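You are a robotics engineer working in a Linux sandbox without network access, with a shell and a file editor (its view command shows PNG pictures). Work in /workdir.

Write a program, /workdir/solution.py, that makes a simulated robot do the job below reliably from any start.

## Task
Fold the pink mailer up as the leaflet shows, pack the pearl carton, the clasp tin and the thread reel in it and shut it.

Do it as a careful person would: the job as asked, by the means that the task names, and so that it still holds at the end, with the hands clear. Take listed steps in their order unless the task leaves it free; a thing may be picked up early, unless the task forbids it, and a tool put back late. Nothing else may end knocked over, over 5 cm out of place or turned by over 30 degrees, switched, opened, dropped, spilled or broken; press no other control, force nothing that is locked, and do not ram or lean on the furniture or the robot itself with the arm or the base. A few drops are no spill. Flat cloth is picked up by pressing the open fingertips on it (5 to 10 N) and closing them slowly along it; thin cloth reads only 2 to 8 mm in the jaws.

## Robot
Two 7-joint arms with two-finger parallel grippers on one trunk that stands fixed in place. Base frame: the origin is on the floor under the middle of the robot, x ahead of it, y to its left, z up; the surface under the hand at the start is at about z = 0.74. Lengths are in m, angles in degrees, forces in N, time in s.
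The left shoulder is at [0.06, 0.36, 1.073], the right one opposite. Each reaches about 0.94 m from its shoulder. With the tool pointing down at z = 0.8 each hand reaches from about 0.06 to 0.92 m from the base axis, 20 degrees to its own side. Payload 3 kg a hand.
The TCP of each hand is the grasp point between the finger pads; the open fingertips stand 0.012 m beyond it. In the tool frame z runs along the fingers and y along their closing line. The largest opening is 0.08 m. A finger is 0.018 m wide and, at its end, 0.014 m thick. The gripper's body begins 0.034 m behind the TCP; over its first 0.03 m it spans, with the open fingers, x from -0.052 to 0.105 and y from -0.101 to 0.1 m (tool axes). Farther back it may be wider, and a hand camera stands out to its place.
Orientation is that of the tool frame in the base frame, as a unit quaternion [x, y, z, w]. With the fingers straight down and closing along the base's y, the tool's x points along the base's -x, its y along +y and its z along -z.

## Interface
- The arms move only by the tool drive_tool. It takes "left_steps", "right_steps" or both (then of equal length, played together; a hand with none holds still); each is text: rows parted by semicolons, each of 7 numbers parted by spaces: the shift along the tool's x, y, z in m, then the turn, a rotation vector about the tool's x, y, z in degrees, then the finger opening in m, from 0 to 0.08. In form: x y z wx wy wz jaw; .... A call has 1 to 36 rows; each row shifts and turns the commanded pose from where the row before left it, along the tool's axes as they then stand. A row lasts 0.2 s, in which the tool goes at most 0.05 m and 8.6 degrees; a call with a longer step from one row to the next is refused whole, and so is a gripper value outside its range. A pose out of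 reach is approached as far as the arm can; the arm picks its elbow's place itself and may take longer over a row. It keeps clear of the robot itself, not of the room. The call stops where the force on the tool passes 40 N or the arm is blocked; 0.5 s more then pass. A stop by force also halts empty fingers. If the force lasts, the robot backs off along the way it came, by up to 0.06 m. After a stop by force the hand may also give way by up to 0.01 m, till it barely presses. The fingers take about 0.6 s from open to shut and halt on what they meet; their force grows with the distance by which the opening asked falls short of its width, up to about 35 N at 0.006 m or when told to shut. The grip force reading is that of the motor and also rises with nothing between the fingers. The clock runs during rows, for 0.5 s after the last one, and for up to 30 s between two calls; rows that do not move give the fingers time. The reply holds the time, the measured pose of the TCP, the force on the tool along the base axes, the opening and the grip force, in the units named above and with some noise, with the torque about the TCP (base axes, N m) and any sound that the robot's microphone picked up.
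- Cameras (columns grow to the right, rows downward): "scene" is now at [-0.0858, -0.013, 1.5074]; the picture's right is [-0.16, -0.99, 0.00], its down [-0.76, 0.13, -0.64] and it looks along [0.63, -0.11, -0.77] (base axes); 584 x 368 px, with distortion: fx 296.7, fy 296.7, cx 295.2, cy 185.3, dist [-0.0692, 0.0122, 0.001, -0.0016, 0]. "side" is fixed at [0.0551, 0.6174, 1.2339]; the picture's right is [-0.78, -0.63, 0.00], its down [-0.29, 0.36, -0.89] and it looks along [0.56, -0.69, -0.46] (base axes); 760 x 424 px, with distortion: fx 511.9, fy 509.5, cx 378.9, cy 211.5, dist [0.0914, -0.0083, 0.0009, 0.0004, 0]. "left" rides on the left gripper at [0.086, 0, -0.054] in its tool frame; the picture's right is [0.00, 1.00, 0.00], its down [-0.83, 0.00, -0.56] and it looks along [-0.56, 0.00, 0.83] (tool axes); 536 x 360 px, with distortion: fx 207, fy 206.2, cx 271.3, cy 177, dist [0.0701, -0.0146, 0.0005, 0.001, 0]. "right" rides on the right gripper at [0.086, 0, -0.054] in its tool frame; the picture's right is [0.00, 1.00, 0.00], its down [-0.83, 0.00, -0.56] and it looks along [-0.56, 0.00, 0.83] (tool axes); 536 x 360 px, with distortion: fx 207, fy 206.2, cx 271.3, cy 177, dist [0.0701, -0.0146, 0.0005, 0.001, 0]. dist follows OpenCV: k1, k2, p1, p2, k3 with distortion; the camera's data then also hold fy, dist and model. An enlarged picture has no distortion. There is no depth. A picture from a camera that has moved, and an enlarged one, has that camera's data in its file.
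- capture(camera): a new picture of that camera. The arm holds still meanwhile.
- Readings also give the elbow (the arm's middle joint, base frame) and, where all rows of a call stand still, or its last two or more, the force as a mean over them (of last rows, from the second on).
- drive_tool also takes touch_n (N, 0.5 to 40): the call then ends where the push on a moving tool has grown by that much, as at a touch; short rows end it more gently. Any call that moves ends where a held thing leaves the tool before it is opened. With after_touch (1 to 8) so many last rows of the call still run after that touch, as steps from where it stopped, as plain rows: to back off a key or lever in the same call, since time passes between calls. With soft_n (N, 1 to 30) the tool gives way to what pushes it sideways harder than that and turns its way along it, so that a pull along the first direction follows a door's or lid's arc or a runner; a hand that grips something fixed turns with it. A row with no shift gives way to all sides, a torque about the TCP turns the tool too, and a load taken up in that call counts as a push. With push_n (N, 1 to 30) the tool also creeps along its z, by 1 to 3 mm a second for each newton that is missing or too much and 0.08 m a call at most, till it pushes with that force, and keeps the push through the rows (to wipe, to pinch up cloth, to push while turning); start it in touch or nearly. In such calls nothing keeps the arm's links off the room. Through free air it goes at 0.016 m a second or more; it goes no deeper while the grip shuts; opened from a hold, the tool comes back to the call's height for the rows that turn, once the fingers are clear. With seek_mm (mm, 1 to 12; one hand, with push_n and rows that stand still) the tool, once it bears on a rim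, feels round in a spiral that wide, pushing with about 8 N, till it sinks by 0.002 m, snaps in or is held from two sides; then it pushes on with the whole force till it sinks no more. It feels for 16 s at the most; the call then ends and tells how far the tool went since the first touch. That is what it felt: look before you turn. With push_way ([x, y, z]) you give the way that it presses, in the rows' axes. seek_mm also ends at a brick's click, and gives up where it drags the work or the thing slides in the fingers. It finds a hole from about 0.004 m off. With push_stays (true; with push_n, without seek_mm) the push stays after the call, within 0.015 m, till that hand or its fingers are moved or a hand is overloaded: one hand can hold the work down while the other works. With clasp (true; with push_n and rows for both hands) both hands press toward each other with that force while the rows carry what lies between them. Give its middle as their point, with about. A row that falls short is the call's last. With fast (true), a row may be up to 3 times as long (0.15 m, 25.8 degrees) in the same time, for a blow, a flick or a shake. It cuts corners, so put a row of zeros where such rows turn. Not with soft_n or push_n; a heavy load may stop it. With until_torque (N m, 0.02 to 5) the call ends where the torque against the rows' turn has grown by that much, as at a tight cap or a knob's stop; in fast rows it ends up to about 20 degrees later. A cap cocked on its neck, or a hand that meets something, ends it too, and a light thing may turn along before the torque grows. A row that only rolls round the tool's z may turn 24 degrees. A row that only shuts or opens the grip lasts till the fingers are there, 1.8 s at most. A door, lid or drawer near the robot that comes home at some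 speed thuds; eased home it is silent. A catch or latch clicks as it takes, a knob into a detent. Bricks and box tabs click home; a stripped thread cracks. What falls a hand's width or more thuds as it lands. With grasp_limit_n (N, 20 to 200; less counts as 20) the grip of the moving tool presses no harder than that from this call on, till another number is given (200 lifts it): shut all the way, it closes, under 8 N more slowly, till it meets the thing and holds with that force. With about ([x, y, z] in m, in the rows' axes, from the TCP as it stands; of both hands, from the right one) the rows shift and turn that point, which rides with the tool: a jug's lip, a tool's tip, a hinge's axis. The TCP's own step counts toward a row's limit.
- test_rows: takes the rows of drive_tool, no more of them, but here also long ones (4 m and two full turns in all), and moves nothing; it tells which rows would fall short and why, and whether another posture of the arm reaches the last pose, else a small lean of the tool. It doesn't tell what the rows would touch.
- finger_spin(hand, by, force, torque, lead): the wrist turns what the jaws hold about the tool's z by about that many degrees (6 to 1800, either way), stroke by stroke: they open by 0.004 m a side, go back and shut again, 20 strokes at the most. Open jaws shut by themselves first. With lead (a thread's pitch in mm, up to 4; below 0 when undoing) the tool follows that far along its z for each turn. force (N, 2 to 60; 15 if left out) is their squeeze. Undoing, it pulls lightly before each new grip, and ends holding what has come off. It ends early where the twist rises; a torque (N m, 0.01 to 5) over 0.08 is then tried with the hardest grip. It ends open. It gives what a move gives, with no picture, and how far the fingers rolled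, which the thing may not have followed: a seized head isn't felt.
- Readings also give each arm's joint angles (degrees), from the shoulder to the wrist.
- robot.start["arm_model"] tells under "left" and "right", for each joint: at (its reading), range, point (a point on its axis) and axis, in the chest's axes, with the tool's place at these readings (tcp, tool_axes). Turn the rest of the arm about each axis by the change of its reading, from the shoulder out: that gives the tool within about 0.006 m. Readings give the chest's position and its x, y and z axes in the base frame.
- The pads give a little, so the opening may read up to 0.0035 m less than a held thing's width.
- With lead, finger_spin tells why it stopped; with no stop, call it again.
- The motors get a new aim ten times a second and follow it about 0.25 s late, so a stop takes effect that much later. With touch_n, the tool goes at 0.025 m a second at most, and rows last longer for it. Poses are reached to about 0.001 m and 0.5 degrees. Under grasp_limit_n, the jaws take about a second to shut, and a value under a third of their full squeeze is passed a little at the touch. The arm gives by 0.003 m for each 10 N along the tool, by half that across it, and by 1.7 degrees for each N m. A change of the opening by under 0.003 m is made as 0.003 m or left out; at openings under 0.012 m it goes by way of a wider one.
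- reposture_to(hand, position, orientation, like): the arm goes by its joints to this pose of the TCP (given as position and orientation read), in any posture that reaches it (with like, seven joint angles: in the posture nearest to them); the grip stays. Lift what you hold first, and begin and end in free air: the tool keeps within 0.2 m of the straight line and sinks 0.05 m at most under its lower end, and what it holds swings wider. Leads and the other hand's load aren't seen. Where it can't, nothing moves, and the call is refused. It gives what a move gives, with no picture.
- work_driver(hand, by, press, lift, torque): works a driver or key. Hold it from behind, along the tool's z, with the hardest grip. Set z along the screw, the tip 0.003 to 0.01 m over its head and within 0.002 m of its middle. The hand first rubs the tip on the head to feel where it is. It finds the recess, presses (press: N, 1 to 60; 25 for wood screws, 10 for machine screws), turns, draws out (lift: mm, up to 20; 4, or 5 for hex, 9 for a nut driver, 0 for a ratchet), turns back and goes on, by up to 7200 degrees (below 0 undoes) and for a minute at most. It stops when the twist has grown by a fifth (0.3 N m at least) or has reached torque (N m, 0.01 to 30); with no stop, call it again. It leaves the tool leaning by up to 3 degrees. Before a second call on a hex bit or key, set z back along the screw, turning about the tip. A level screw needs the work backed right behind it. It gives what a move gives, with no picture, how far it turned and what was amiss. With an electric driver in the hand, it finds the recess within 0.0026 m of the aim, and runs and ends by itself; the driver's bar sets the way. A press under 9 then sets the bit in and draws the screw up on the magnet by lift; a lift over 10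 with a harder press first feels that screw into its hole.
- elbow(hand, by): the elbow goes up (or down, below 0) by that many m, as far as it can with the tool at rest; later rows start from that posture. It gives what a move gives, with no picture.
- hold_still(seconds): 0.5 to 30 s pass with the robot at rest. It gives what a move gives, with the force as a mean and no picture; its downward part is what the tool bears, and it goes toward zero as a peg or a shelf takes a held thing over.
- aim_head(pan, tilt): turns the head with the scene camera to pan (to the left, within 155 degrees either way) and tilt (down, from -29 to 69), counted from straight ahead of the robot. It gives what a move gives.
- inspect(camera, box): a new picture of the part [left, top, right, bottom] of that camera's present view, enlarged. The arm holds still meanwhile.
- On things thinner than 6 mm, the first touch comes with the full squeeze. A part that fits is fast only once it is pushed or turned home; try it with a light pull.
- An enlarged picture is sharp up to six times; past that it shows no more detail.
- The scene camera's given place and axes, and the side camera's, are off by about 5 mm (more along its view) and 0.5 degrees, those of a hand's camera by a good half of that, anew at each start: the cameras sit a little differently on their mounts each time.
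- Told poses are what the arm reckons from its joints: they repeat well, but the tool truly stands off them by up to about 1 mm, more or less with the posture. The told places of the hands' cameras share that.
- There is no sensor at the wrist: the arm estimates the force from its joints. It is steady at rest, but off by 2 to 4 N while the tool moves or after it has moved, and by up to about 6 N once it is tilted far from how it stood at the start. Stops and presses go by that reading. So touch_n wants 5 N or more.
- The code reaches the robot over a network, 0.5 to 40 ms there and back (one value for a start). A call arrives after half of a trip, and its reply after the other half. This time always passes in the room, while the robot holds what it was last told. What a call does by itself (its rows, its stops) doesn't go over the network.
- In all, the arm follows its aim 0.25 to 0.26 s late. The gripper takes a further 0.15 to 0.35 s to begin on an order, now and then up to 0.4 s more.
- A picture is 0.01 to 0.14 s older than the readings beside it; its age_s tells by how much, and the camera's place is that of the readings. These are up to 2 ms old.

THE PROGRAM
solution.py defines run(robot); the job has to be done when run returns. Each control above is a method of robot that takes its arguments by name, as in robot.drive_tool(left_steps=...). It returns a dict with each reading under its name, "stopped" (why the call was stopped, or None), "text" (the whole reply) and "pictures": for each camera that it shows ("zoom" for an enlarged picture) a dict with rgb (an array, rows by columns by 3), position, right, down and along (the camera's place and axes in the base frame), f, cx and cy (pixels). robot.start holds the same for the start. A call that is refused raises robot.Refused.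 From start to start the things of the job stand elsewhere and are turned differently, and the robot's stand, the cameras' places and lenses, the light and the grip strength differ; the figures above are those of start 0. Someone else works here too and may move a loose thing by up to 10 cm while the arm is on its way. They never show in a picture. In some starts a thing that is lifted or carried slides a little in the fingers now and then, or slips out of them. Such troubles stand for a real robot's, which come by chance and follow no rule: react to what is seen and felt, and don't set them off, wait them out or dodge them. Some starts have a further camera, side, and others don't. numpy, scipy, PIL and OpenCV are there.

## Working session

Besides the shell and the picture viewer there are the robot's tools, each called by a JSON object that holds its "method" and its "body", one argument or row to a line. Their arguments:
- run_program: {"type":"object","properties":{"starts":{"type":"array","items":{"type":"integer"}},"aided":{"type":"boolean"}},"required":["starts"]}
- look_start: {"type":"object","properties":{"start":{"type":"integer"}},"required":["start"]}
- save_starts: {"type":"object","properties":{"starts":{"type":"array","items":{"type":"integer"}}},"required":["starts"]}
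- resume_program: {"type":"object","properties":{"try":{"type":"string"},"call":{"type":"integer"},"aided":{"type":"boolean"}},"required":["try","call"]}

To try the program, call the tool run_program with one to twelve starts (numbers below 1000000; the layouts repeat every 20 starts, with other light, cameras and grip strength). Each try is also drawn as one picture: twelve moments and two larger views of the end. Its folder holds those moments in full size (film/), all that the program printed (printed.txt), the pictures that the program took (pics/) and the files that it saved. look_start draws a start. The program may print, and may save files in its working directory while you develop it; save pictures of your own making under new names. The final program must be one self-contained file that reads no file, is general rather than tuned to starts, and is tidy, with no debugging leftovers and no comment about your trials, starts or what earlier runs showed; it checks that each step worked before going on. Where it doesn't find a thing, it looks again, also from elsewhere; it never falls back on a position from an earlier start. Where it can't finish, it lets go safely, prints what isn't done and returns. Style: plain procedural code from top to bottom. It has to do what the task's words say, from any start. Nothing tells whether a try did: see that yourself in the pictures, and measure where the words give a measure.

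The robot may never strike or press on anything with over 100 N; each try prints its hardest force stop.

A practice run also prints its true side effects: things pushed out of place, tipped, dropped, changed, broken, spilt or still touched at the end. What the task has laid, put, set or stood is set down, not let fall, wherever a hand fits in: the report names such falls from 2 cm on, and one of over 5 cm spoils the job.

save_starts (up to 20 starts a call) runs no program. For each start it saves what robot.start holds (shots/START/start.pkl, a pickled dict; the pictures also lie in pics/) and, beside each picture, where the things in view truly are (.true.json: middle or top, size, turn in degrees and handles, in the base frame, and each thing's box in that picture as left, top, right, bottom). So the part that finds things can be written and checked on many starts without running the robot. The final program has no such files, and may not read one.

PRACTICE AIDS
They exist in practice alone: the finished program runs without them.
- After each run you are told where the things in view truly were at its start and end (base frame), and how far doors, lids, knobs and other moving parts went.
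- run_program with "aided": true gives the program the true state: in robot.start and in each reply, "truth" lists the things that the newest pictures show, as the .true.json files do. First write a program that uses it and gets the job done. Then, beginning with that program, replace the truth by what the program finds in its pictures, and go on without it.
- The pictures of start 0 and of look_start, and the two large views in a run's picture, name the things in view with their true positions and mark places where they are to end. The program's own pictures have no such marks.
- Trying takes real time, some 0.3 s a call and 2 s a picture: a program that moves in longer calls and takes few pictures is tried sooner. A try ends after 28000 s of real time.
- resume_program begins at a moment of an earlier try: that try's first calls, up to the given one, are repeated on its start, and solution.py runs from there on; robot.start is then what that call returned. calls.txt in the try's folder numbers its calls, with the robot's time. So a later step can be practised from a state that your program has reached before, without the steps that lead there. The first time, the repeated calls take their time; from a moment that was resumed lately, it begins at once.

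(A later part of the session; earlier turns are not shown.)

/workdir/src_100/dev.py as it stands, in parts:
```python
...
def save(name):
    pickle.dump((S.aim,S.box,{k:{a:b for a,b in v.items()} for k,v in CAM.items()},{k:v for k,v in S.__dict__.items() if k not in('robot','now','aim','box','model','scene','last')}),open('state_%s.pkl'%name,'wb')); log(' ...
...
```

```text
truly, parts that move: pink mailer left outer wall turns from 90 (shut) to 0 (open) degrees: -0 at the start, -0 to 90.4 on the way, 89.6 at the end; pink mailer left front ear turns from 90 (shut) to 0 (open) degrees: -0 at the start, -0 to 141.9 on the way, 89.5 at the end; pink mailer left wall top turns from 90 (shut) to 0 (open) degrees: 0 at the start, 0 to 98.3 on the way, 89.5 at the end; pink mailer front wall turns from 90 (shut) to 0 (open) degrees: 0 at the start, 0 to 128.7 on the way, 89.4 at the end; pink mailer left back ear turns from 90 (shut) to 0 (open) degrees: 0 at the start, -1.2 to 135.9 on the way, 89.5 at the end; pink mailer back wall turns from 90 (shut) to 0 (open) degrees: -0 at the start, -0 to 136.6 on the way, 91 at the end; pink mailer left inner wall turns from 90 (shut) to 0 (open) degrees: 0 at the start, 0 to 107.6 on the way, 89.8 at the end; pink mailer right outer wall turns from 90 (shut) to 0 (open) degrees: -0 at the start, -0.4 to 90.4 on the way, 89.6 at the end
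The mailer is folded up, packed and shut.

start 130: the program ran to its end; ended at 971 s after 394 calls; force stops 0; side effects: none; picture: runs/100_start130/film.png
truly, at the start (base frame, m): pink mailer middle [0.584, 0.208, 0.741], turned 10.0 degrees; pearl carton middle [0.577, -0.193, 0.759], turned 140.0 degrees; pink mailer inside top [0.583, 0.212, 0.743], turned 10.0 degrees; clasp tin middle [0.629, -0.132, 0.758], turned 136.0 degrees; thread reel middle [0.691, -0.081, 0.758], turned 136.0 degrees; beige project board middle [0.633, -0.136, 0.745], turned 136.0 degrees; pink mailer back wall middle [0.569, 0.293, 0.741], turned to -0.0 degrees (shut 90.0, open 0.0); pink mailer left lid wing middle [0.456, 0.358, 0.741], turned to 0.0 degrees (shut 90.0, open 0.0); pink mailer left back ear middle [0.462, 0.272, 0.741], turned to 0.0 degrees (shut 90.0, open 0.0); pink mailer lid middle [0.554, 0.375, 0.741], turned to -0.0 degrees (shut 90.0, open 0.0); pink mailer tuck flap middle [0.54, 0.454, 0.741], turned to -0.0 degrees (shut 90.0, open 0.0); pink mailer left outer wall middle [0.466, 0.187, 0.741], turned to -0.0 degrees (shut 90.0, open 0.0); pink mailer right lid wing middle [0.653, 0.393, 0.741], turned to 0.0 degrees (shut 90.0, open 0.0); pink mailer left wall top middle [0.431, 0.181, 0.741], turned to -0.0 degrees (shut 90.0, open 0.0); pink mailer right back ear middle [0.676, 0.31, 0.741], turned to 0.0 degrees (shut 90.0, open 0.0); pink mailer left inner wall middle [0.398, 0.175, 0.741], turned to -0.0 degrees (shut 90.0, open 0.0)
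truly, at the end (base frame, m): pink mailer middle [0.527, 0.196, 0.741], turned -88.0 degrees; pearl carton middle [0.526, 0.229, 0.752], turned 180.0 degrees; pink mailer inside top [0.531, 0.196, 0.743], turned -88.0 degrees; clasp tin middle [0.528, 0.168, 0.751], turned -177.0 degrees; thread reel middle [0.524, 0.223, 0.769], turned -177.0 degrees; beige project board middle [0.633, -0.136, 0.745], turned 136.0 degrees; pink mailer right wall top middle [0.53, 0.11, 0.805], turned to 89.2 degrees (shut 90.0, open 0.0); pink mailer right outer wall middle [0.53, 0.107, 0.773], turned to 89.6 degrees (shut 90.0, open 0.0); pink mailer right front ear middle [0.5, 0.109, 0.772], turned to 89.5 degrees (shut 90.0, open 0.0); pink mailer right inner wall middle [0.53, 0.114, 0.774], turned to 90.2 degrees (shut 90.0, open 0.0); pink mailer right back ear middle [0.56, 0.111, 0.771], turned to 89.5 degrees (shut 90.0, open 0.0); pink mailer right lid wing middle [0.531, 0.121, 0.779], turned to 97.1 degrees (shut 90.0, open 0.0); pink mailer left wall top middle [0.524, 0.281, 0.805], turned to 90.1 degrees (shut 90.0, open 0.0); pink mailer left outer wall middle [0.524, 0.284, 0.773], turned to 89.6 degrees (shut 90.0, open 0.0); pink mailer left front ear middle [0.494, 0.28, 0.772], turned to 89.5 degrees (shut 90.0, open 0.0); pink mailer left inner wall middle [0.524, 0.277, 0.774], turned to 89.2 degrees (shut 90.0, open 0.0)
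truly, parts that move: pink mailer back wall turns from 90 (shut) to 0 (open) degrees: -0 at the start, -0.4 to 136.4 on the way, 91 at the end; pink mailer left lid wing turns from 90 (shut) to 0 (open) degrees: 0 at the start, -0.2 to 161.6 on the way, 96.5 at the end; pink mailer left back ear turns from 90 (shut) to 0 (open) degrees: 0 at the start, -1.3 to 140.4 on the way, 89.5 at the end; pink mailer lid turns from 90 (shut) to 0 (open) degrees: -0 at the start, -6.2 to 91.5 on the way, 91.5 at the end; pink mailer tuck flap turns from 90 (shut) to 0 (open) degrees: -0 at the start, -0 to 115.7 on the way, 88.1 at the end; pink mailer left outer wall turns from 90 (shut) to 0 (open) degrees: -0 at the start, -0 to 90.4 on the way, 89.6 at the end; pink mailer right lid wing turns from 90 (shut) to 0 (open) degrees: 0 at the start, -18.2 to 162.6 on the way, 97.1 at the end; pink mailer left wall top turns from 90 (shut) to 0 (open) degrees: -0 at the start, -0.1 to 99.2 on the way, 90.1 at the end
Pressing the tabs in: the inner wall does not stand upright
The mailer is folded up, packed and shut.

start 131: the program ran to its end; ended at 959 s after 391 calls; force stops 0; side effects: none; picture: runs/100_start131/film.png
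truly, at the start (base frame, m): pink mailer middle [0.425, 0.178, 0.741], turned -59.0 degrees; pearl carton middle [0.494, -0.195, 0.759], turned 89.0 degrees; pink mailer inside top [0.428, 0.18, 0.743], turned -59.0 degrees; clasp tin middle [0.575, -0.197, 0.758], turned 85.0 degrees; thread reel middle [0.654, -0.212, 0.758], turned 85.0 degrees; beige project board middle [0.574, -0.202, 0.745], turned 85.0 degrees; pink mailer back wall middle [0.498, 0.222, 0.741], turned to -0.0 degrees (shut 90.0, open 0.0); pink mailer lid middle [0.569, 0.266, 0.741], turned to -0.0 degrees (shut 90.0, open 0.0); teal t-shirt middle [0.656, -0.412, 0.776], its own corners (two of the hem, then the upper outer ends) [[0.66, -0.491, 0.745], [0.652, -0.419, 0.745], [0.754, -0.362, 0.745], [0.579, -0.466, 0.745]], the middle of its top edge [0.679, -0.328, 0.749], 20% lying open; pink mailer right back ear middle [0.553, 0.129, 0.741], turned to 0.0 degrees (shut 90.0, open 0.0); pink mailer left back ear middle [0.44, 0.314, 0.741], turned to 0.0 degrees (shut 90.0, open 0.0); pink mailer right lid wing middle [0.622, 0.181, 0.741], turned to 0.0 degrees (shut 90.0, open 0.0); pink mailer left lid wing middle [0.517, 0.352, 0.741], turned to 0.0 degrees (shut 90.0, open 0.0); white basket middle [0.665, -0.415, 0.782], turned 0.0 degrees; pink mailer right outer wall middle [0.487, 0.075, 0.741], turned to -0.0 degrees (shut 90.0, open 0.0); pink mailer left outer wall middle [0.362, 0.28, 0.741], turned to -0.0 degrees (shut 90.0, open 0.0)
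truly, at the end (base frame, m): pink mailer middle [0.489, 0.209, 0.741], turned -90.0 degrees; pearl carton middle [0.486, 0.237, 0.752], turned 0.0 degrees; pink mailer inside top [0.493, 0.209, 0.743], turned -90.0 degrees; clasp tin middle [0.488, 0.183, 0.751], turned 107.0 degrees; thread reel middle [0.488, 0.239, 0.769], turned 130.0 degrees; beige project board middle [0.575, -0.201, 0.745], turned 85.0 degrees; teal t-shirt middle [0.656, -0.414, 0.776], its own corners (two of the hem, then the upper outer ends) [[0.661, -0.493, 0.745], [0.652, -0.421, 0.745], [0.754, -0.364, 0.745], [0.579, -0.469, 0.745]], the middle of its top edge [0.678, -0.33, 0.749], 20% lying open; white basket middle [0.665, -0.418, 0.782], turned 0.0 degrees; pink mailer right wall top middle [0.489, 0.124, 0.805], turned to 89.5 degrees (shut 90.0, open 0.0); pink mailer left wall top middle [0.49, 0.295, 0.804], turned to 90.7 degrees (shut 90.0, open 0.0); pink mailer right outer wall middle [0.489, 0.121, 0.773], turned to 89.6 degrees (shut 90.0, open 0.0); pink mailer left outer wall middle [0.49, 0.298, 0.773], turned to 89.6 degrees (shut 90.0, open 0.0); pink mailer right back ear middle [0.518, 0.124, 0.771], turned to 89.5 degrees (shut 90.0, open 0.0); pink mailer left back ear middle [0.52, 0.294, 0.771], turned to 89.5 degrees (shut 90.0, open 0.0); pink mailer right inner wall middle [0.489, 0.128, 0.774], turned to 89.9 degrees (shut 90.0, open 0.0); pink mailer right front ear middle [0.458, 0.125, 0.772], turned to 89.5 degrees (shut 90.0, open 0.0)
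truly, parts that move: pink mailer back wall turns from 90 (shut) to 0 (open) degrees: -0 at the start, -0 to 136.2 on the way, 91 at the end; pink mailer lid turns from 90 (shut) to 0 (open) degrees: -0 at the start, -5.9 to 91.5 on the way, 91.5 at the end; pink mailer right back ear turns from 90 (shut) to 0 (open) degrees: 0 at the start, -2.3 to 134.5 on the way, 89.5 at the end; pink mailer left back ear turns from 90 (shut) to 0 (open) degrees: 0 at the start, -1.3 to 139.7 on the way, 89.5 at the end; pink mailer right lid wing turns from 90 (shut) to 0 (open) degrees: 0 at the start, -23.3 to 161.8 on the way, 94.6 at the end; pink mailer left lid wing turns from 90 (shut) to 0 (open) degrees: 0 at the start, -0.6 to 163.5 on the way, 95.2 at the end; pink mailer right outer wall turns from 90 (shut) to 0 (open) degrees: -0 at the start, -3.9 to 90.5 on the way, 89.6 at the end; pink mailer left outer wall turns from 90 (shut) to 0 (open) degrees: -0 at the start, -0 to 90.4 on the way, 89.6 at the end
Trying to pack the clasp tin: stopped in row 8 (right hand): the held thing left the tool; the commanded pose is now the measured one
The mailer is folded up, packed and shut.

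start 133: the program ran to its end; ended at 967 s after 391 calls; force stops 0; side effects: none; picture: runs/100_start133/film.png
truly, at the start (base frame, m): pink mailer middle [0.44, 0.034, 0.741], turned -141.0 degrees; pearl carton middle [0.345, -0.266, 0.759], turned 13.0 degrees; pink mailer inside top [0.443, 0.031, 0.743], turned -141.0 degrees; clasp tin middle [0.363, -0.344, 0.758], turned 9.0 degrees; thread reel middle [0.367, -0.425, 0.758], turned 9.0 degrees; pink mailer left lid wing middle [0.625, -0.033, 0.741], turned to 0.0 degrees (shut 90.0, open 0.0); pink mailer left back ear middle [0.577, 0.038, 0.741], turned to 0.0 degrees (shut 90.0, open 0.0); pink mailer lid middle [0.548, -0.097, 0.741], turned to -0.0 degrees (shut 90.0, open 0.0); pink mailer back wall middle [0.494, -0.032, 0.741], turned to -0.0 degrees (shut 90.0, open 0.0); beige project board middle [0.358, -0.345, 0.745], turned 9.0 degrees; pink mailer tuck flap middle [0.599, -0.159, 0.741], turned to -0.0 degrees (shut 90.0, open 0.0); mailer leaflet middle [0.837, 0.048, 0.873], turned -90.0 degrees; pink mailer left outer wall middle [0.533, 0.11, 0.741], turned to -0.0 degrees (shut 90.0, open 0.0); pink mailer left wall top middle [0.56, 0.132, 0.741], turned to 0.0 degrees (shut 90.0, open 0.0); pink mailer right lid wing middle [0.47, -0.161, 0.741], turned to 0.0 degrees (shut 90.0, open 0.0); pink mailer left inner wall middle [0.586, 0.154, 0.741], turned to 0.0 degrees (shut 90.0, open 0.0)
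truly, at the end (base frame, m): pink mailer middle [0.485, 0.196, 0.741], turned -91.0 degrees; pearl carton middle [0.486, 0.224, 0.752], turned 0.0 degrees; pink mailer inside top [0.489, 0.196, 0.743], turned -91.0 degrees; clasp tin middle [0.483, 0.17, 0.751], turned 53.0 degrees; thread reel middle [0.483, 0.224, 0.769], turned 54.0 degrees; beige project board middle [0.358, -0.345, 0.745], turned 9.0 degrees; pink mailer right wall top middle [0.483, 0.111, 0.805], turned to 89.5 degrees (shut 90.0, open 0.0); pink mailer right outer wall middle [0.483, 0.108, 0.773], turned to 89.6 degrees (shut 90.0, open 0.0); pink mailer right back ear middle [0.513, 0.11, 0.771], turned to 89.5 degrees (shut 90.0, open 0.0); pink mailer right inner wall middle [0.483, 0.115, 0.774], turned to 89.8 degrees (shut 90.0, open 0.0); pink mailer right front ear middle [0.453, 0.112, 0.772], turned to 89.5 degrees (shut 90.0, open 0.0); pink mailer right lid wing middle [0.485, 0.121, 0.779], turned to 94.7 degrees (shut 90.0, open 0.0); pink mailer left wall top middle [0.486, 0.281, 0.805], turned to 89.4 degrees (shut 90.0, open 0.0); pink mailer left outer wall middle [0.486, 0.285, 0.773], turned to 89.6 degrees (shut 90.0, open 0.0); pink mailer left back ear middle [0.516, 0.281, 0.771], turned to 89.5 degrees (shut 90.0, open 0.0); pink mailer left front ear middle [0.456, 0.282, 0.772], turned to 89.5 degrees (shut 90.0, open 0.0)
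truly, parts that move: pink mailer left lid wing turns from 90 (shut) to 0 (open) degrees: 0 at the start, -0.1 to 162.5 on the way, 93.8 at the end; pink mailer left back ear turns from 90 (shut) to 0 (open) degrees: 0 at the start, -1.2 to 140.8 on the way, 89.5 at the end; pink mailer lid turns from 90 (shut) to 0 (open) degrees: -0 at the start, -6.2 to 91.5 on the way, 91.5 at the end; pink mailer back wall turns from 90 (shut) to 0 (open) degrees: -0 at the start, -0 to 136.5 on the way, 91 at the end; pink mailer tuck flap turns from 90 (shut) to 0 (open) degrees: -0 at the start, -0 to 117.9 on the way, 88.1 at the end; pink mailer left outer wall turns from 90 (shut) to 0 (open) degrees: -0 at the start, -0 to 90.4 on the way, 89.6 at the end; pink mailer left wall top turns from 90 (shut) to 0 (open) degrees: 0 at the start, 0 to 99.4 on the way, 89.4 at the end; pink mailer right lid wing turns from 90 (shut) to 0 (open) degrees: 0 at the start, -18 to 161.8 on the way, 94.7 at the end
The mailer is folded up, packed and shut.

start 134: the program ran to its end; ended at 938 s after 378 calls; force stops 0; side effects: none; picture: runs/100_start134/film.png
truly, at the start (base frame, m): pink mailer middle [0.492, 0.094, 0.741], turned -107.0 degrees; pearl carton middle [0.596, -0.291, 0.759], turned -105.0 degrees; pink mailer inside top [0.496, 0.093, 0.743], turned -107.0 degrees; clasp tin middle [0.519, -0.27, 0.758], turned -109.0 degrees; thread reel middle [0.446, -0.236, 0.758], turned -109.0 degrees; beige project board middle [0.52, -0.265, 0.745], turned -109.0 degrees; pink mailer back wall middle [0.574, 0.068, 0.741], turned to -0.0 degrees (shut 90.0, open 0.0); pink mailer left back ear middle [0.605, 0.172, 0.741], turned to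 0.0 degrees (shut 90.0, open 0.0); pink mailer left lid wing middle [0.684, 0.138, 0.741], turned to 0.0 degrees (shut 90.0, open 0.0); pink mailer lid middle [0.654, 0.043, 0.741], turned to -0.0 degrees (shut 90.0, open 0.0); pink mailer left outer wall middle [0.528, 0.208, 0.741], turned to -0.0 degrees (shut 90.0, open 0.0); pink mailer tuck flap middle [0.73, 0.019, 0.741], turned to -0.0 degrees (shut 90.0, open 0.0); pink mailer left wall top middle [0.539, 0.242, 0.741], turned to 0.0 degrees (shut 90.0, open 0.0); pink mailer right back ear middle [0.54, -0.035, 0.741], turned to 0.0 degrees (shut 90.0, open 0.0); pink mailer right lid wing middle [0.624, -0.053, 0.741], turned to 0.0 degrees (shut 90.0, open 0.0); pink mailer left inner wall middle [0.549, 0.274, 0.741], turned to 0.0 degrees (shut 90.0, open 0.0)
truly, at the end (base frame, m): pink mailer middle [0.503, 0.198, 0.741], turned -87.0 degrees; pearl carton middle [0.504, 0.231, 0.752], turned -180.0 degrees; pink mailer inside top [0.507, 0.198, 0.743], turned -87.0 degrees; clasp tin middle [0.506, 0.174, 0.751], turned -61.0 degrees; thread reel middle [0.501, 0.227, 0.769], turned -61.0 degrees; beige project board middle [0.521, -0.265, 0.745], turned -109.0 degrees; pink mailer right wall top middle [0.507, 0.113, 0.805], turned to 87.8 degrees (shut 90.0, open 0.0); pink mailer right outer wall middle [0.507, 0.11, 0.773], turned to 89.6 degrees (shut 90.0, open 0.0); pink mailer right front ear middle [0.477, 0.112, 0.772], turned to 89.5 degrees (shut 90.0, open 0.0); pink mailer right inner wall middle [0.507, 0.117, 0.774], turned to 91.5 degrees (shut 90.0, open 0.0); pink mailer right back ear middle [0.537, 0.114, 0.771], turned to 89.5 degrees (shut 90.0, open 0.0); pink mailer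 left wall top middle [0.499, 0.283, 0.804], turned to 90.5 degrees (shut 90.0, open 0.0); pink mailer right lid wing middle [0.508, 0.124, 0.779], turned to 96.8 degrees (shut 90.0, open 0.0); pink mailer left outer wall middle [0.499, 0.287, 0.773], turned to 89.6 degrees (shut 90.0, open 0.0); pink mailer left back ear middle [0.529, 0.285, 0.771], turned to 89.5 degrees (shut 90.0, open 0.0); pink mailer left inner wall middle [0.5, 0.279, 0.773], turned to 88.8 degrees (shut 90.0, open 0.0)
truly, parts that move: pink mailer back wall turns from 90 (shut) to 0 (open) degrees: -0 at the start, -0 to 136.4 on the way, 91 at the end; pink mailer left back ear turns from 90 (shut) to 0 (open) degrees: 0 at the start, -1.3 to 140.1 on the way, 89.5 at the end; pink mailer left lid wing turns from 90 (shut) to 0 (open) degrees: 0 at the start, -0.2 to 164.1 on the way, 98 at the end; pink mailer lid turns from 90 (shut) to 0 (open) degrees: -0 at the start, -5.6 to 91.5 on the way, 91.5 at the end; pink mailer left outer wall turns from 90 (shut) to 0 (open) degrees: -0 at the start, -0 to 90.4 on the way, 89.6 at the end; pink mailer tuck flap turns from 90 (shut) to 0 (open) degrees: -0 at the start, -0 to 115.5 on the way, 88.1 at the end; pink mailer left wall top turns from 90 (shut) to 0 (open) degrees: 0 at the start, 0 to 99.4 on the way, 90.5 at the end; pink mailer right back ear turns from 90 (shut) to 0 (open) degrees: 0 at the start, -2.5 to 128.1 on the way, 89.5 at the end
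Pressing the tabs in: the inner wall does not stand upright
The mailer is folded up, packed and shut.

start 135: the program ran to its end; ended at 955 s after 389 calls; force stops 0; side effects: none; picture: runs/100_start135/film.png
truly, at the start (base frame, m): pink mailer middle [0.457, 0.225, 0.741], turned 8.0 degrees; pearl carton middle [0.488, -0.178, 0.759], turned 138.0 degrees; pink mailer inside top [0.456, 0.229, 0.743], turned 8.0 degrees; clasp tin middle [0.542, -0.118, 0.758], turned 134.0 degrees; thread reel middle [0.605, -0.069, 0.758], turned 134.0 degrees; pink mailer right outer wall middle [0.575, 0.242, 0.741], turned to -0.0 degrees (shut 90.0, open 0.0); pink mailer right wall top middle [0.61, 0.248, 0.741], turned to 0.0 degrees (shut 90.0, open 0.0); pink mailer right back ear middle [0.552, 0.324, 0.741], turned to 0.0 degrees (shut 90.0, open 0.0); pink mailer right inner wall middle [0.644, 0.253, 0.741], turned to 0.0 degrees (shut 90.0, open 0.0); pink mailer right front ear middle [0.576, 0.158, 0.741], turned to -0.0 degrees (shut 90.0, open 0.0); pink mailer back wall middle [0.444, 0.31, 0.741], turned to -0.0 degrees (shut 90.0, open 0.0); beige project board middle [0.545, -0.122, 0.745], turned 134.0 degrees; pink mailer right lid wing middle [0.531, 0.407, 0.741], turned to 0.0 degrees (shut 90.0, open 0.0); pink mailer front wall middle [0.469, 0.141, 0.741], turned to 0.0 degrees (shut 90.0, open 0.0); pink mailer lid middle [0.432, 0.393, 0.741], turned to -0.0 degrees (shut 90.0, open 0.0); pink mailer left back ear middle [0.337, 0.292, 0.741], turned to 0.0 degrees (shut 90.0, open 0.0)
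truly, at the end (base frame, m): pink mailer middle [0.494, 0.241, 0.741], turned -91.0 degrees; pearl carton middle [0.496, 0.27, 0.752], turned 177.0 degrees; pink mailer inside top [0.498, 0.241, 0.743], turned -91.0 degrees; clasp tin middle [0.492, 0.217, 0.751], turned 178.0 degrees; thread reel middle [0.492, 0.27, 0.769], turned 177.0 degrees; beige project board middle [0.546, -0.122, 0.745], turned 134.0 degrees; teal t-shirt middle [0.656, -0.412, 0.776], its own corners (two of the hem, then the upper outer ends) [[0.66, -0.491, 0.745], [0.652, -0.419, 0.745], [0.754, -0.362, 0.745], [0.579, -0.466, 0.745]], the middle of its top edge [0.679, -0.328, 0.749], 20% lying open; pink mailer left wall top middle [0.496, 0.326, 0.804], turned to 90.6 degrees (shut 90.0, open 0.0); white basket middle [0.665, -0.415, 0.782], turned 0.0 degrees; pink mailer left outer wall middle [0.496, 0.33, 0.773], turned to 89.6 degrees (shut 90.0, open 0.0); pink mailer left front ear middle [0.465, 0.327, 0.772], turned to 89.5 degrees (shut 90.0, open 0.0); pink mailer left back ear middle [0.526, 0.326, 0.771], turned to 89.5 degrees (shut 90.0, open 0.0); pink mailer left inner wall middle [0.496, 0.323, 0.773], turned to 88.8 degrees (shut 90.0, open 0.0); pink mailer left lid wing middle [0.497, 0.315, 0.779], turned to 97.8 degrees (shut 90.0, open 0.0); pink mailer right wall top middle [0.492, 0.156, 0.805], turned to 87.9 degrees (shut 90.0, open 0.0); pink mailer right outer wall middle [0.492, 0.153, 0.773], turned to 89.6 degrees (shut 90.0, open 0.0)
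truly, parts that move: pink mailer right outer wall turns from 90 (shut) to 0 (open) degrees: -0 at the start, -3 to 90.4 on the way, 89.6 at the end; pink mailer right wall top turns from 90 (shut) to 0 (open) degrees: 0 at the start, -0.1 to 97.8 on the way, 87.9 at the end; pink mailer right back ear turns from 90 (shut) to 0 (open) degrees: 0 at the start, -2.6 to 129.4 on the way, 89.5 at the end; pink mailer right inner wall turns from 90 (shut) to 0 (open) degrees: 0 at the start, 0 to 109.5 on the way, 91.5 at the end; pink mailer right front ear turns from 90 (shut) to 0 (open) degrees: -0 at the start, -0 to 150.3 on the way, 89.5 at the end; pink mailer back wall turns from 90 (shut) to 0 (open) degrees: -0 at the start, -0 to 136.4 on the way, 91 at the end; pink mailer right lid wing turns from 90 (shut) to 0 (open) degrees: 0 at the start, -18.2 to 162.9 on the way, 97.3 at the end; pink mailer front wall turns from 90 (shut) to 0 (open) degrees: 0 at the start, 0 to 128.9 on the way, 89.3 at the end
The mailer is folded up, packed and shut.

start 136: the program ran to its end; ended at 933 s after 377 calls; force stops 0; side effects: none; picture: runs/100_start136/film.png
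truly, at the start (base frame, m): pink mailer middle [0.473, 0.212, 0.741], turned -165.0 degrees; pearl carton middle [0.418, -0.156, 0.759], turned 3.0 degrees; pink mailer inside top [0.474, 0.208, 0.743], turned -165.0 degrees; clasp tin middle [0.422, -0.236, 0.758], turned -1.0 degrees; thread reel middle [0.412, -0.316, 0.758], turned -1.0 degrees; teal t-shirt middle [0.706, -0.412, 0.776], its own corners (two of the hem, then the upper outer ends) [[0.71, -0.491, 0.745], [0.702, -0.419, 0.745], [0.804, -0.362, 0.745], [0.629, -0.466, 0.745]], the middle of its top edge [0.729, -0.328, 0.749], 20% lying open; white basket middle [0.715, -0.415, 0.782], turned 0.0 degrees; pink mailer left back ear middle [0.6, 0.159, 0.741], turned to 0.0 degrees (shut 90.0, open 0.0); pink mailer left wall top middle [0.623, 0.252, 0.741], turned to 0.0 degrees (shut 90.0, open 0.0); pink mailer left outer wall middle [0.589, 0.243, 0.741], turned to -0.0 degrees (shut 90.0, open 0.0); pink mailer left inner wall middle [0.656, 0.261, 0.741], turned to 0.0 degrees (shut 90.0, open 0.0); beige project board middle [0.417, -0.236, 0.745], turned -1.0 degrees; pink mailer left lid wing middle [0.614, 0.074, 0.741], turned to 0.0 degrees (shut 90.0, open 0.0); pink mailer left front ear middle [0.556, 0.321, 0.741], turned to -0.0 degrees (shut 90.0, open 0.0); pink mailer back wall middle [0.495, 0.129, 0.741], turned to -0.0 degrees (shut 90.0, open 0.0); mailer leaflet middle [0.913, 0.134, 0.873], turned -91.0 degrees
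truly, at the end (base frame, m): pink mailer middle [0.493, 0.198, 0.741], turned -88.0 degrees; pearl carton middle [0.493, 0.227, 0.752], turned 2.0 degrees; pink mailer inside top [0.497, 0.198, 0.743], turned -88.0 degrees; clasp tin middle [0.493, 0.172, 0.751], turned 47.0 degrees; thread reel middle [0.489, 0.227, 0.769], turned 47.0 degrees; beige project board middle [0.417, -0.236, 0.745], turned -1.0 degrees; pink mailer right wall top middle [0.495, 0.113, 0.805], turned to 88.8 degrees (shut 90.0, open 0.0); teal t-shirt middle [0.706, -0.412, 0.776], its own corners (two of the hem, then the upper outer ends) [[0.71, -0.491, 0.745], [0.702, -0.419, 0.745], [0.804, -0.362, 0.745], [0.629, -0.466, 0.745]], the middle of its top edge [0.729, -0.328, 0.749], 20% lying open; pink mailer right outer wall middle [0.496, 0.109, 0.773], turned to 89.6 degrees (shut 90.0, open 0.0); white basket middle [0.715, -0.415, 0.782], turned 0.0 degrees; pink mailer right front ear middle [0.465, 0.112, 0.772], turned to 89.5 degrees (shut 90.0, open 0.0); pink mailer right inner wall middle [0.495, 0.116, 0.774], turned to 90.6 degrees (shut 90.0, open 0.0); pink mailer right back ear middle [0.525, 0.114, 0.771], turned to 89.5 degrees (shut 90.0, open 0.0); pink mailer left wall top middle [0.49, 0.283, 0.805], turned to 89.3 degrees (shut 90.0, open 0.0); pink mailer right lid wing middle [0.496, 0.124, 0.779], turned to 98.5 degrees (shut 90.0, open 0.0); pink mailer left outer wall middle [0.489, 0.286, 0.773], turned to 89.6 degrees (shut 90.0, open 0.0)
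truly, parts that move: pink mailer left back ear turns from 90 (shut) to 0 (open) degrees: 0 at the start, -1.2 to 138.2 on the way, 89.5 at the end; pink mailer left wall top turns from 90 (shut) to 0 (open) degrees: 0 at the start, -0.1 to 98.6 on the way, 89.3 at the end; pink mailer left outer wall turns from 90 (shut) to 0 (open) degrees: -0 at the start, -0 to 90.4 on the way, 89.6 at the end; pink mailer left inner wall turns from 90 (shut) to 0 (open) degrees: 0 at the start, 0 to 109 on the way, 90.1 at the end; pink mailer left lid wing turns from 90 (shut) to 0 (open) degrees: 0 at the start, -0.1 to 163.3 on the way, 97.5 at the end; pink mailer left front ear turns from 90 (shut) to 0 (open) degrees: -0 at the start, -0 to 142.1 on the way, 89.5 at the end; pink mailer back wall turns from 90 (shut) to 0 (open) degrees: -0 at the start, -0 to 136.5 on the way, 91 at the end; pink mailer tuck flap turns from 90 (shut) to 0 (open) degrees: -0 at the start, -0 to 115.6 on the way, 88.1 at the end
Pressing the tabs in: the inner wall does not stand upright
The mailer is folded up, packed and shut.

start 137: the program ran to its end; ended at 941 s after 383 calls; force stops 0; side effects: none; picture: runs/100_start137/film.png
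truly, at the start (base frame, m): pink mailer middle [0.596, 0.084, 0.741], turned -74.0 degrees; pearl carton middle [0.49, -0.17, 0.759], turned 23.0 degrees; pink mailer inside top [0.6, 0.085, 0.743], turned -74.0 degrees; clasp tin middle [0.521, -0.244, 0.758], turned 19.0 degrees; thread reel middle [0.539, -0.322, 0.758], turned 19.0 degrees; pink mailer left outer wall middle [0.562, 0.199, 0.741], turned to -0.0 degrees (shut 90.0, open 0.0); pink mailer left wall top middle [0.552, 0.232, 0.741], turned to 0.0 degrees (shut 90.0, open 0.0); pink mailer left back ear middle [0.646, 0.212, 0.741], turned to 0.0 degrees (shut 90.0, open 0.0); pink mailer left front ear middle [0.485, 0.164, 0.741], turned to -0.0 degrees (shut 90.0, open 0.0); pink mailer left inner wall middle [0.542, 0.265, 0.741], turned to 0.0 degrees (shut 90.0, open 0.0); beige project board middle [0.516, -0.245, 0.745], turned 19.0 degrees; pink mailer back wall middle [0.678, 0.108, 0.741], turned to -0.0 degrees (shut 90.0, open 0.0); pink mailer front wall middle [0.514, 0.06, 0.741], turned to 0.0 degrees (shut 90.0, open 0.0); pink mailer left lid wing middle [0.73, 0.228, 0.741], turned to 0.0 degrees (shut 90.0, open 0.0); pink mailer lid middle [0.759, 0.132, 0.741], turned to -0.0 degrees (shut 90.0, open 0.0); pink mailer right outer wall middle [0.63, -0.031, 0.741], turned to -0.0 degrees (shut 90.0, open 0.0)
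truly, at the end (base frame, m): pink mailer middle [0.539, 0.204, 0.741], turned -89.0 degrees; pearl carton middle [0.538, 0.233, 0.752], turned 1.0 degrees; pink mailer inside top [0.543, 0.204, 0.743], turned -89.0 degrees; clasp tin middle [0.542, 0.179, 0.751], turned 65.0 degrees; thread reel middle [0.538, 0.234, 0.769], turned 65.0 degrees; beige project board middle [0.516, -0.245, 0.745], turned 19.0 degrees; pink mailer right wall top middle [0.541, 0.119, 0.805], turned to 88.4 degrees (shut 90.0, open 0.0); pink mailer left wall top middle [0.537, 0.29, 0.804], turned to 90.5 degrees (shut 90.0, open 0.0); pink mailer right outer wall middle [0.541, 0.116, 0.773], turned to 89.6 degrees (shut 90.0, open 0.0); pink mailer right front ear middle [0.51, 0.119, 0.772], turned to 89.5 degrees (shut 90.0, open 0.0); pink mailer right inner wall middle [0.541, 0.123, 0.774], turned to 91.0 degrees (shut 90.0, open 0.0); pink mailer right back ear middle [0.57, 0.12, 0.771], turned to 89.5 degrees (shut 90.0, open 0.0); pink mailer right lid wing middle [0.542, 0.13, 0.779], turned to 97.3 degrees (shut 90.0, open 0.0); pink mailer left outer wall middle [0.537, 0.293, 0.773], turned to 89.6 degrees (shut 90.0, open 0.0); pink mailer left front ear middle [0.507, 0.289, 0.772], turned to 89.5 degrees (shut 90.0, open 0.0); pink mailer left inner wall middle [0.537, 0.286, 0.773], turned to 88.9 degrees (shut 90.0, open 0.0)
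truly, parts that move: pink mailer left outer wall turns from 90 (shut) to 0 (open) degrees: -0 at the start, -0 to 90.4 on the way, 89.6 at the end; pink mailer left wall top turns from 90 (shut) to 0 (open) degrees: 0 at the start, 0 to 99 on the way, 90.5 at the end; pink mailer left back ear turns from 90 (shut) to 0 (open) degrees: 0 at the start, -0.4 to 137.7 on the way, 89.5 at the end; pink mailer left front ear turns from 90 (shut) to 0 (open) degrees: -0 at the start, -0 to 141.1 on the way, 89.5 at the end; pink mailer left inner wall turns from 90 (shut) to 0 (open) degrees: 0 at the start, 0 to 106.4 on the way, 88.9 at the end; pink mailer back wall turns from 90 (shut) to 0 (open) degrees: -0 at the start, -0.1 to 133.5 on the way, 91 at the end; pink mailer front wall turns from 90 (shut) to 0 (open) degrees: 0 at the start, 0 to 128.4 on the way, 89.3 at the end; pink mailer left lid wing turns from 90 (shut) to 0 (open) degrees: 0 at the start, -0.1 to 163.4 on the way, 97.6 at the end
Pressing the tabs in: the inner wall does not stand upright
The mailer is folded up, packed and shut.

start 138: the program ran to its end; ended at 904 s after 365 calls; force stops 0; side effects: none; picture: runs/100_start138/film.png
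truly, at the start (base frame, m): pink mailer middle [0.521, 0.208, 0.741], turned -89.0 degrees; pearl carton middle [0.527, -0.175, 0.759], turned -9.0 degrees; pink mailer inside top [0.525, 0.208, 0.743], turned -89.0 degrees; clasp tin middle [0.514, -0.254, 0.758], turned -13.0 degrees; thread reel middle [0.488, -0.33, 0.758], turned -13.0 degrees; beige project board middle [0.509, -0.253, 0.745], turned -13.0 degrees; pink mailer back wall middle [0.606, 0.209, 0.741], turned to -0.0 degrees (shut 90.0, open 0.0); pink mailer left back ear middle [0.604, 0.318, 0.741], turned to 0.0 degrees (shut 90.0, open 0.0); pink mailer left outer wall middle [0.52, 0.328, 0.741], turned to -0.0 degrees (shut 90.0, open 0.0); pink mailer lid middle [0.69, 0.21, 0.741], turned to -0.0 degrees (shut 90.0, open 0.0); pink mailer right back ear middle [0.606, 0.1, 0.741], turned to 0.0 degrees (shut 90.0, open 0.0); pink mailer front wall middle [0.436, 0.207, 0.741], turned to 0.0 degrees (shut 90.0, open 0.0); pink mailer left lid wing middle [0.69, 0.31, 0.741], turned to 0.0 degrees (shut 90.0, open 0.0); pink mailer left wall top middle [0.519, 0.363, 0.741], turned to 0.0 degrees (shut 90.0, open 0.0); pink mailer right outer wall middle [0.522, 0.088, 0.741], turned to -0.0 degrees (shut 90.0, open 0.0); pink mailer right lid wing middle [0.691, 0.11, 0.741], turned to 0.0 degrees (shut 90.0, open 0.0)
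truly, at the end (base frame, m): pink mailer middle [0.533, 0.193, 0.741], turned -89.0 degrees; pearl carton middle [0.535, 0.224, 0.752], turned 0.0 degrees; pink mailer inside top [0.537, 0.193, 0.743], turned -89.0 degrees; clasp tin middle [0.534, 0.168, 0.751], turned 33.0 degrees; thread reel middle [0.53, 0.222, 0.769], turned 34.0 degrees; beige project board middle [0.51, -0.252, 0.745], turned -13.0 degrees; pink mailer right wall top middle [0.535, 0.108, 0.805], turned to 87.3 degrees (shut 90.0, open 0.0); pink mailer right outer wall middle [0.535, 0.105, 0.773], turned to 89.6 degrees (shut 90.0, open 0.0); pink mailer right front ear middle [0.504, 0.107, 0.772], turned to 89.5 degrees (shut 90.0, open 0.0); pink mailer right inner wall middle [0.535, 0.112, 0.774], turned to 92.0 degrees (shut 90.0, open 0.0); pink mailer right back ear middle [0.564, 0.108, 0.771], turned to 89.5 degrees (shut 90.0, open 0.0); pink mailer right lid wing middle [0.536, 0.119, 0.779], turned to 96.3 degrees (shut 90.0, open 0.0); pink mailer left wall top middle [0.532, 0.278, 0.804], turned to 90.8 degrees (shut 90.0, open 0.0); pink mailer left outer wall middle [0.532, 0.282, 0.773], turned to 89.6 degrees (shut 90.0, open 0.0); pink mailer left front ear middle [0.501, 0.278, 0.772], turned to 89.5 degrees (shut 90.0, open 0.0); pink mailer left inner wall middle [0.532, 0.274, 0.773], turned to 88.5 degrees (shut 90.0, open 0.0)
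truly, parts that move: pink mailer back wall turns from 90 (shut) to 0 (open) degrees: -0 at the start, -0.6 to 136.4 on the way, 91 at the end; pink mailer left back ear turns from 90 (shut) to 0 (open) degrees: 0 at the start, -1.3 to 138.9 on the way, 89.5 at the end; pink mailer left outer wall turns from 90 (shut) to 0 (open) degrees: -0 at the start, -0 to 90.4 on the way, 89.6 at the end; pink mailer lid turns from 90 (shut) to 0 (open) degrees: -0 at the start, -6.1 to 91.5 on the way, 91.5 at the end; pink mailer right back ear turns from 90 (shut) to 0 (open) degrees: 0 at the start, -2.6 to 128.1 on the way, 89.5 at the end; pink mailer front wall turns from 90 (shut) to 0 (open) degrees: 0 at the start, 0 to 128.7 on the way, 89.3 at the end; pink mailer left lid wing turns from 90 (shut) to 0 (open) degrees: 0 at the start, -0.1 to 163.3 on the way, 97.5 at the end; pink mailer left wall top turns from 90 (shut) to 0 (open) degrees: 0 at the start, 0 to 99.4 on the way, 90.8 at the end
Pressing the tabs in: the inner wall does not stand upright
Pressing the tabs in: the inner wall does not stand upright
The mailer is folded up, packed and shut.

start 139: the program ran to its end; ended at 953 s after 393 calls; force stops 0; side effects: none; picture: runs/100_start139/film.png
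truly, at the start (base frame, m): pink mailer middle [0.479, 0.087, 0.741], turned -110.0 degrees; pearl carton middle [0.435, -0.226, 0.759], turned 92.0 degrees; pink mailer inside top [0.483, 0.086, 0.743], turned -110.0 degrees; clasp tin middle [0.515, -0.224, 0.758], turned 88.0 degrees; thread reel middle [0.595, -0.236, 0.758], turned 88.0 degrees; beige project board middle [0.515, -0.229, 0.745], turned 88.0 degrees; teal t-shirt middle [0.706, -0.462, 0.776], its own corners (two of the hem, then the upper outer ends) [[0.71, -0.541, 0.745], [0.702, -0.469, 0.745], [0.804, -0.413, 0.745], [0.629, -0.517, 0.745]], the middle of its top edge [0.729, -0.378, 0.749], 20% lying open; white basket middle [0.715, -0.465, 0.782], turned 0.0 degrees; pink mailer left outer wall middle [0.521, 0.2, 0.741], turned to -0.0 degrees (shut 90.0, open 0.0); pink mailer left front ear middle [0.438, 0.218, 0.741], turned to -0.0 degrees (shut 90.0, open 0.0); pink mailer left wall top middle [0.533, 0.232, 0.741], turned to 0.0 degrees (shut 90.0, open 0.0); pink mailer front wall middle [0.399, 0.117, 0.741], turned to 0.0 degrees (shut 90.0, open 0.0); pink mailer left back ear middle [0.596, 0.16, 0.741], turned to 0.0 degrees (shut 90.0, open 0.0); pink mailer back wall middle [0.56, 0.058, 0.741], turned to -0.0 degrees (shut 90.0, open 0.0); pink mailer left inner wall middle [0.545, 0.265, 0.741], turned to 0.0 degrees (shut 90.0, open 0.0); pink mailer right lid wing middle [0.604, -0.066, 0.741], turned to 0.0 degrees (shut 90.0, open 0.0)
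truly, at the end (base frame, m): pink mailer middle [0.503, 0.204, 0.741], turned -91.0 degrees; pearl carton middle [0.504, 0.235, 0.752], turned -1.0 degrees; pink mailer inside top [0.507, 0.204, 0.743], turned -91.0 degrees; clasp tin middle [0.504, 0.178, 0.751], turned 89.0 degrees; thread reel middle [0.502, 0.234, 0.769], turned 132.0 degrees; beige project board middle [0.515, -0.229, 0.745], turned 88.0 degrees; pink mailer right wall top middle [0.502, 0.119, 0.805], turned to 87.6 degrees (shut 90.0, open 0.0); pink mailer left wall top middle [0.505, 0.289, 0.804], turned to 91.3 degrees (shut 90.0, open 0.0); pink mailer right outer wall middle [0.502, 0.116, 0.773], turned to 89.6 degrees (shut 90.0, open 0.0); pink mailer right back ear middle [0.532, 0.119, 0.771], turned to 89.5 degrees (shut 90.0, open 0.0); pink mailer right front ear middle [0.472, 0.12, 0.772], turned to 89.5 degrees (shut 90.0, open 0.0); pink mailer right inner wall middle [0.502, 0.123, 0.774], turned to 91.7 degrees (shut 90.0, open 0.0); pink mailer right lid wing middle [0.504, 0.129, 0.779], turned to 95.4 degrees (shut 90.0, open 0.0); pink mailer left outer wall middle [0.505, 0.293, 0.773], turned to 89.6 degrees (shut 90.0, open 0.0); pink mailer left front ear middle [0.474, 0.29, 0.772], turned to 89.5 degrees (shut 90.0, open 0.0); teal t-shirt middle [0.706, -0.462, 0.776], its own corners (two of the hem, then the upper outer ends) [[0.71, -0.541, 0.745], [0.702, -0.469, 0.745], [0.804, -0.413, 0.745], [0.629, -0.517, 0.745]], the middle of its top edge [0.729, -0.378, 0.749], 20% lying open
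truly, parts that move: pink mailer left outer wall turns from 90 (shut) to 0 (open) degrees: -0 at the start, -0 to 90.4 on the way, 89.6 at the end; pink mailer left front ear turns from 90 (shut) to 0 (open) degrees: -0 at the start, -0 to 141.2 on the way, 89.5 at the end; pink mailer left wall top turns from 90 (shut) to 0 (open) degrees: 0 at the start, 0 to 98.4 on the way, 91.3 at the end; pink mailer front wall turns from 90 (shut) to 0 (open) degrees: 0 at the start, 0 to 128.8 on the way, 89.4 at the end; pink mailer left back ear turns from 90 (shut) to 0 (open) degrees: 0 at the start, -1.3 to 136.6 on the way, 89.5 at the end; pink mailer back wall turns from 90 (shut) to 0 (open) degrees: -0 at the start, -0 to 136.3 on the way, 91 at the end; pink mailer left inner wall turns from 90 (shut) to 0 (open) degrees: 0 at the start, 0 to 99.5 on the way, 88.1 at the end; pink mailer right lid wing turns from 90 (shut) to 0 (open) degrees: 0 at the start, -21.4 to 162.8 on the way, 95.4 at the end
Trying to pack the clasp tin: the clasp tin is not in the jaws
The mailer is folded up, packed and shut.
```

```bash
cd /workdir && python3 - <<'E'
from PIL import Image, ImageDraw
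import glob
ds=sorted(glob.glob('runs/100_start*'))
out=Image.new('RGB',(1560,1040))
for k,d in enumerate(ds):
    f=sorted(glob.glob(d+'/pics/*_right.png'))[-1]; im=Image.open(f).convert('RGB'); w,h=im.size
    a=im.crop((int(w*.3),int(h*.05),int(w*.7),int(h*.05)+int(w*.4*.8))).resize((260,260*4//5))
    z=Image.open(sorted(glob.glob(d+'/pics/*_zoom.png'))[-1]).convert('RGB'); w,h=z.size
    b=z.crop((int(w*.2),int(h*.2),int(w*.8),int(h*.8))).resize((260,208))
    x,y=(k%3)*520,(k//3)*260
    out.paste(b,(x,y+20)); out.paste(a,(x+260,y+20)); ImageDraw.Draw(out).text((x+4,y+4),d[5:])
out.save('pics/a.png')
E
grep -n "" runs/100_start131/calls.txt | sed -n 305,350p | awk '{printf "%s %s %s; ",$1,$2,$4}'; ls runs/100_start131/pics | grep png | tail -22 | tr '\n' ' '
```

```text
305:305 735.1 drive_tool; 306:306 735.1 inspect; 307:307 739.1 drive_tool; 308:308 742.0 drive_tool; 309:309 743.7 drive_tool; 310:310 745.4 drive_tool; 311:311 746.7 drive_tool; 312:312 746.7 capture; 313:313 748.9 drive_tool; 314:314 750.4 reposture_to; 315:315 751.5 drive_tool; 316:316 751.5 capture; 317:317 753.1 drive_tool; 318:318 755.0 drive_tool; 319:319 757.2 drive_tool; 320:320 757.9 drive_tool; 321:321 761.2 drive_tool; 322:322 764.5 drive_tool; 323:323 764.5 inspect; 324:324 769.0 drive_tool; 325:325 771.5 drive_tool; 326:326 773.4 drive_tool; 327:327 774.9 drive_tool; 328:328 776.2 drive_tool; 329:329 776.2 capture; 330:330 778.1 drive_tool; 331:331 779.6 reposture_to; 332:332 781.3 reposture_to; 333:333 782.4 drive_tool; 334:334 783.9 drive_tool; 335:335 786.0 drive_tool; 336:336 788.9 reposture_to; 337:337 790.6 reposture_to; 338:338 792.5 drive_tool; 339:339 794.9 drive_tool; 340:340 802.6 drive_tool; 341:341 803.5 drive_tool; 342:342 805.6 drive_tool; 343:343 806.9 drive_tool; 344:344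 810.4 drive_tool; 345:345 812.5 reposture_to; 346:346 815.0 drive_tool; 347:347 822.8 drive_tool; 348:348 830.5 drive_tool; 349:349 831.6 drive_tool; 350:350 835.9 drive_tool; 158_zoom.png 183_zoom.png 202_zoom.png 253_zoom.png 307_zoom.png 311_right.png 318_zoom.png 324_right.png 328_right.png 338_zoom.png 341_right.png 343_zoom.png 346_right.png 354_zoom.png 360_right.png 364_right.png 371_zoom.png 378_right.png 405_zoom.png 421_zoom.png 437_zoom.png 441_right.png 
```

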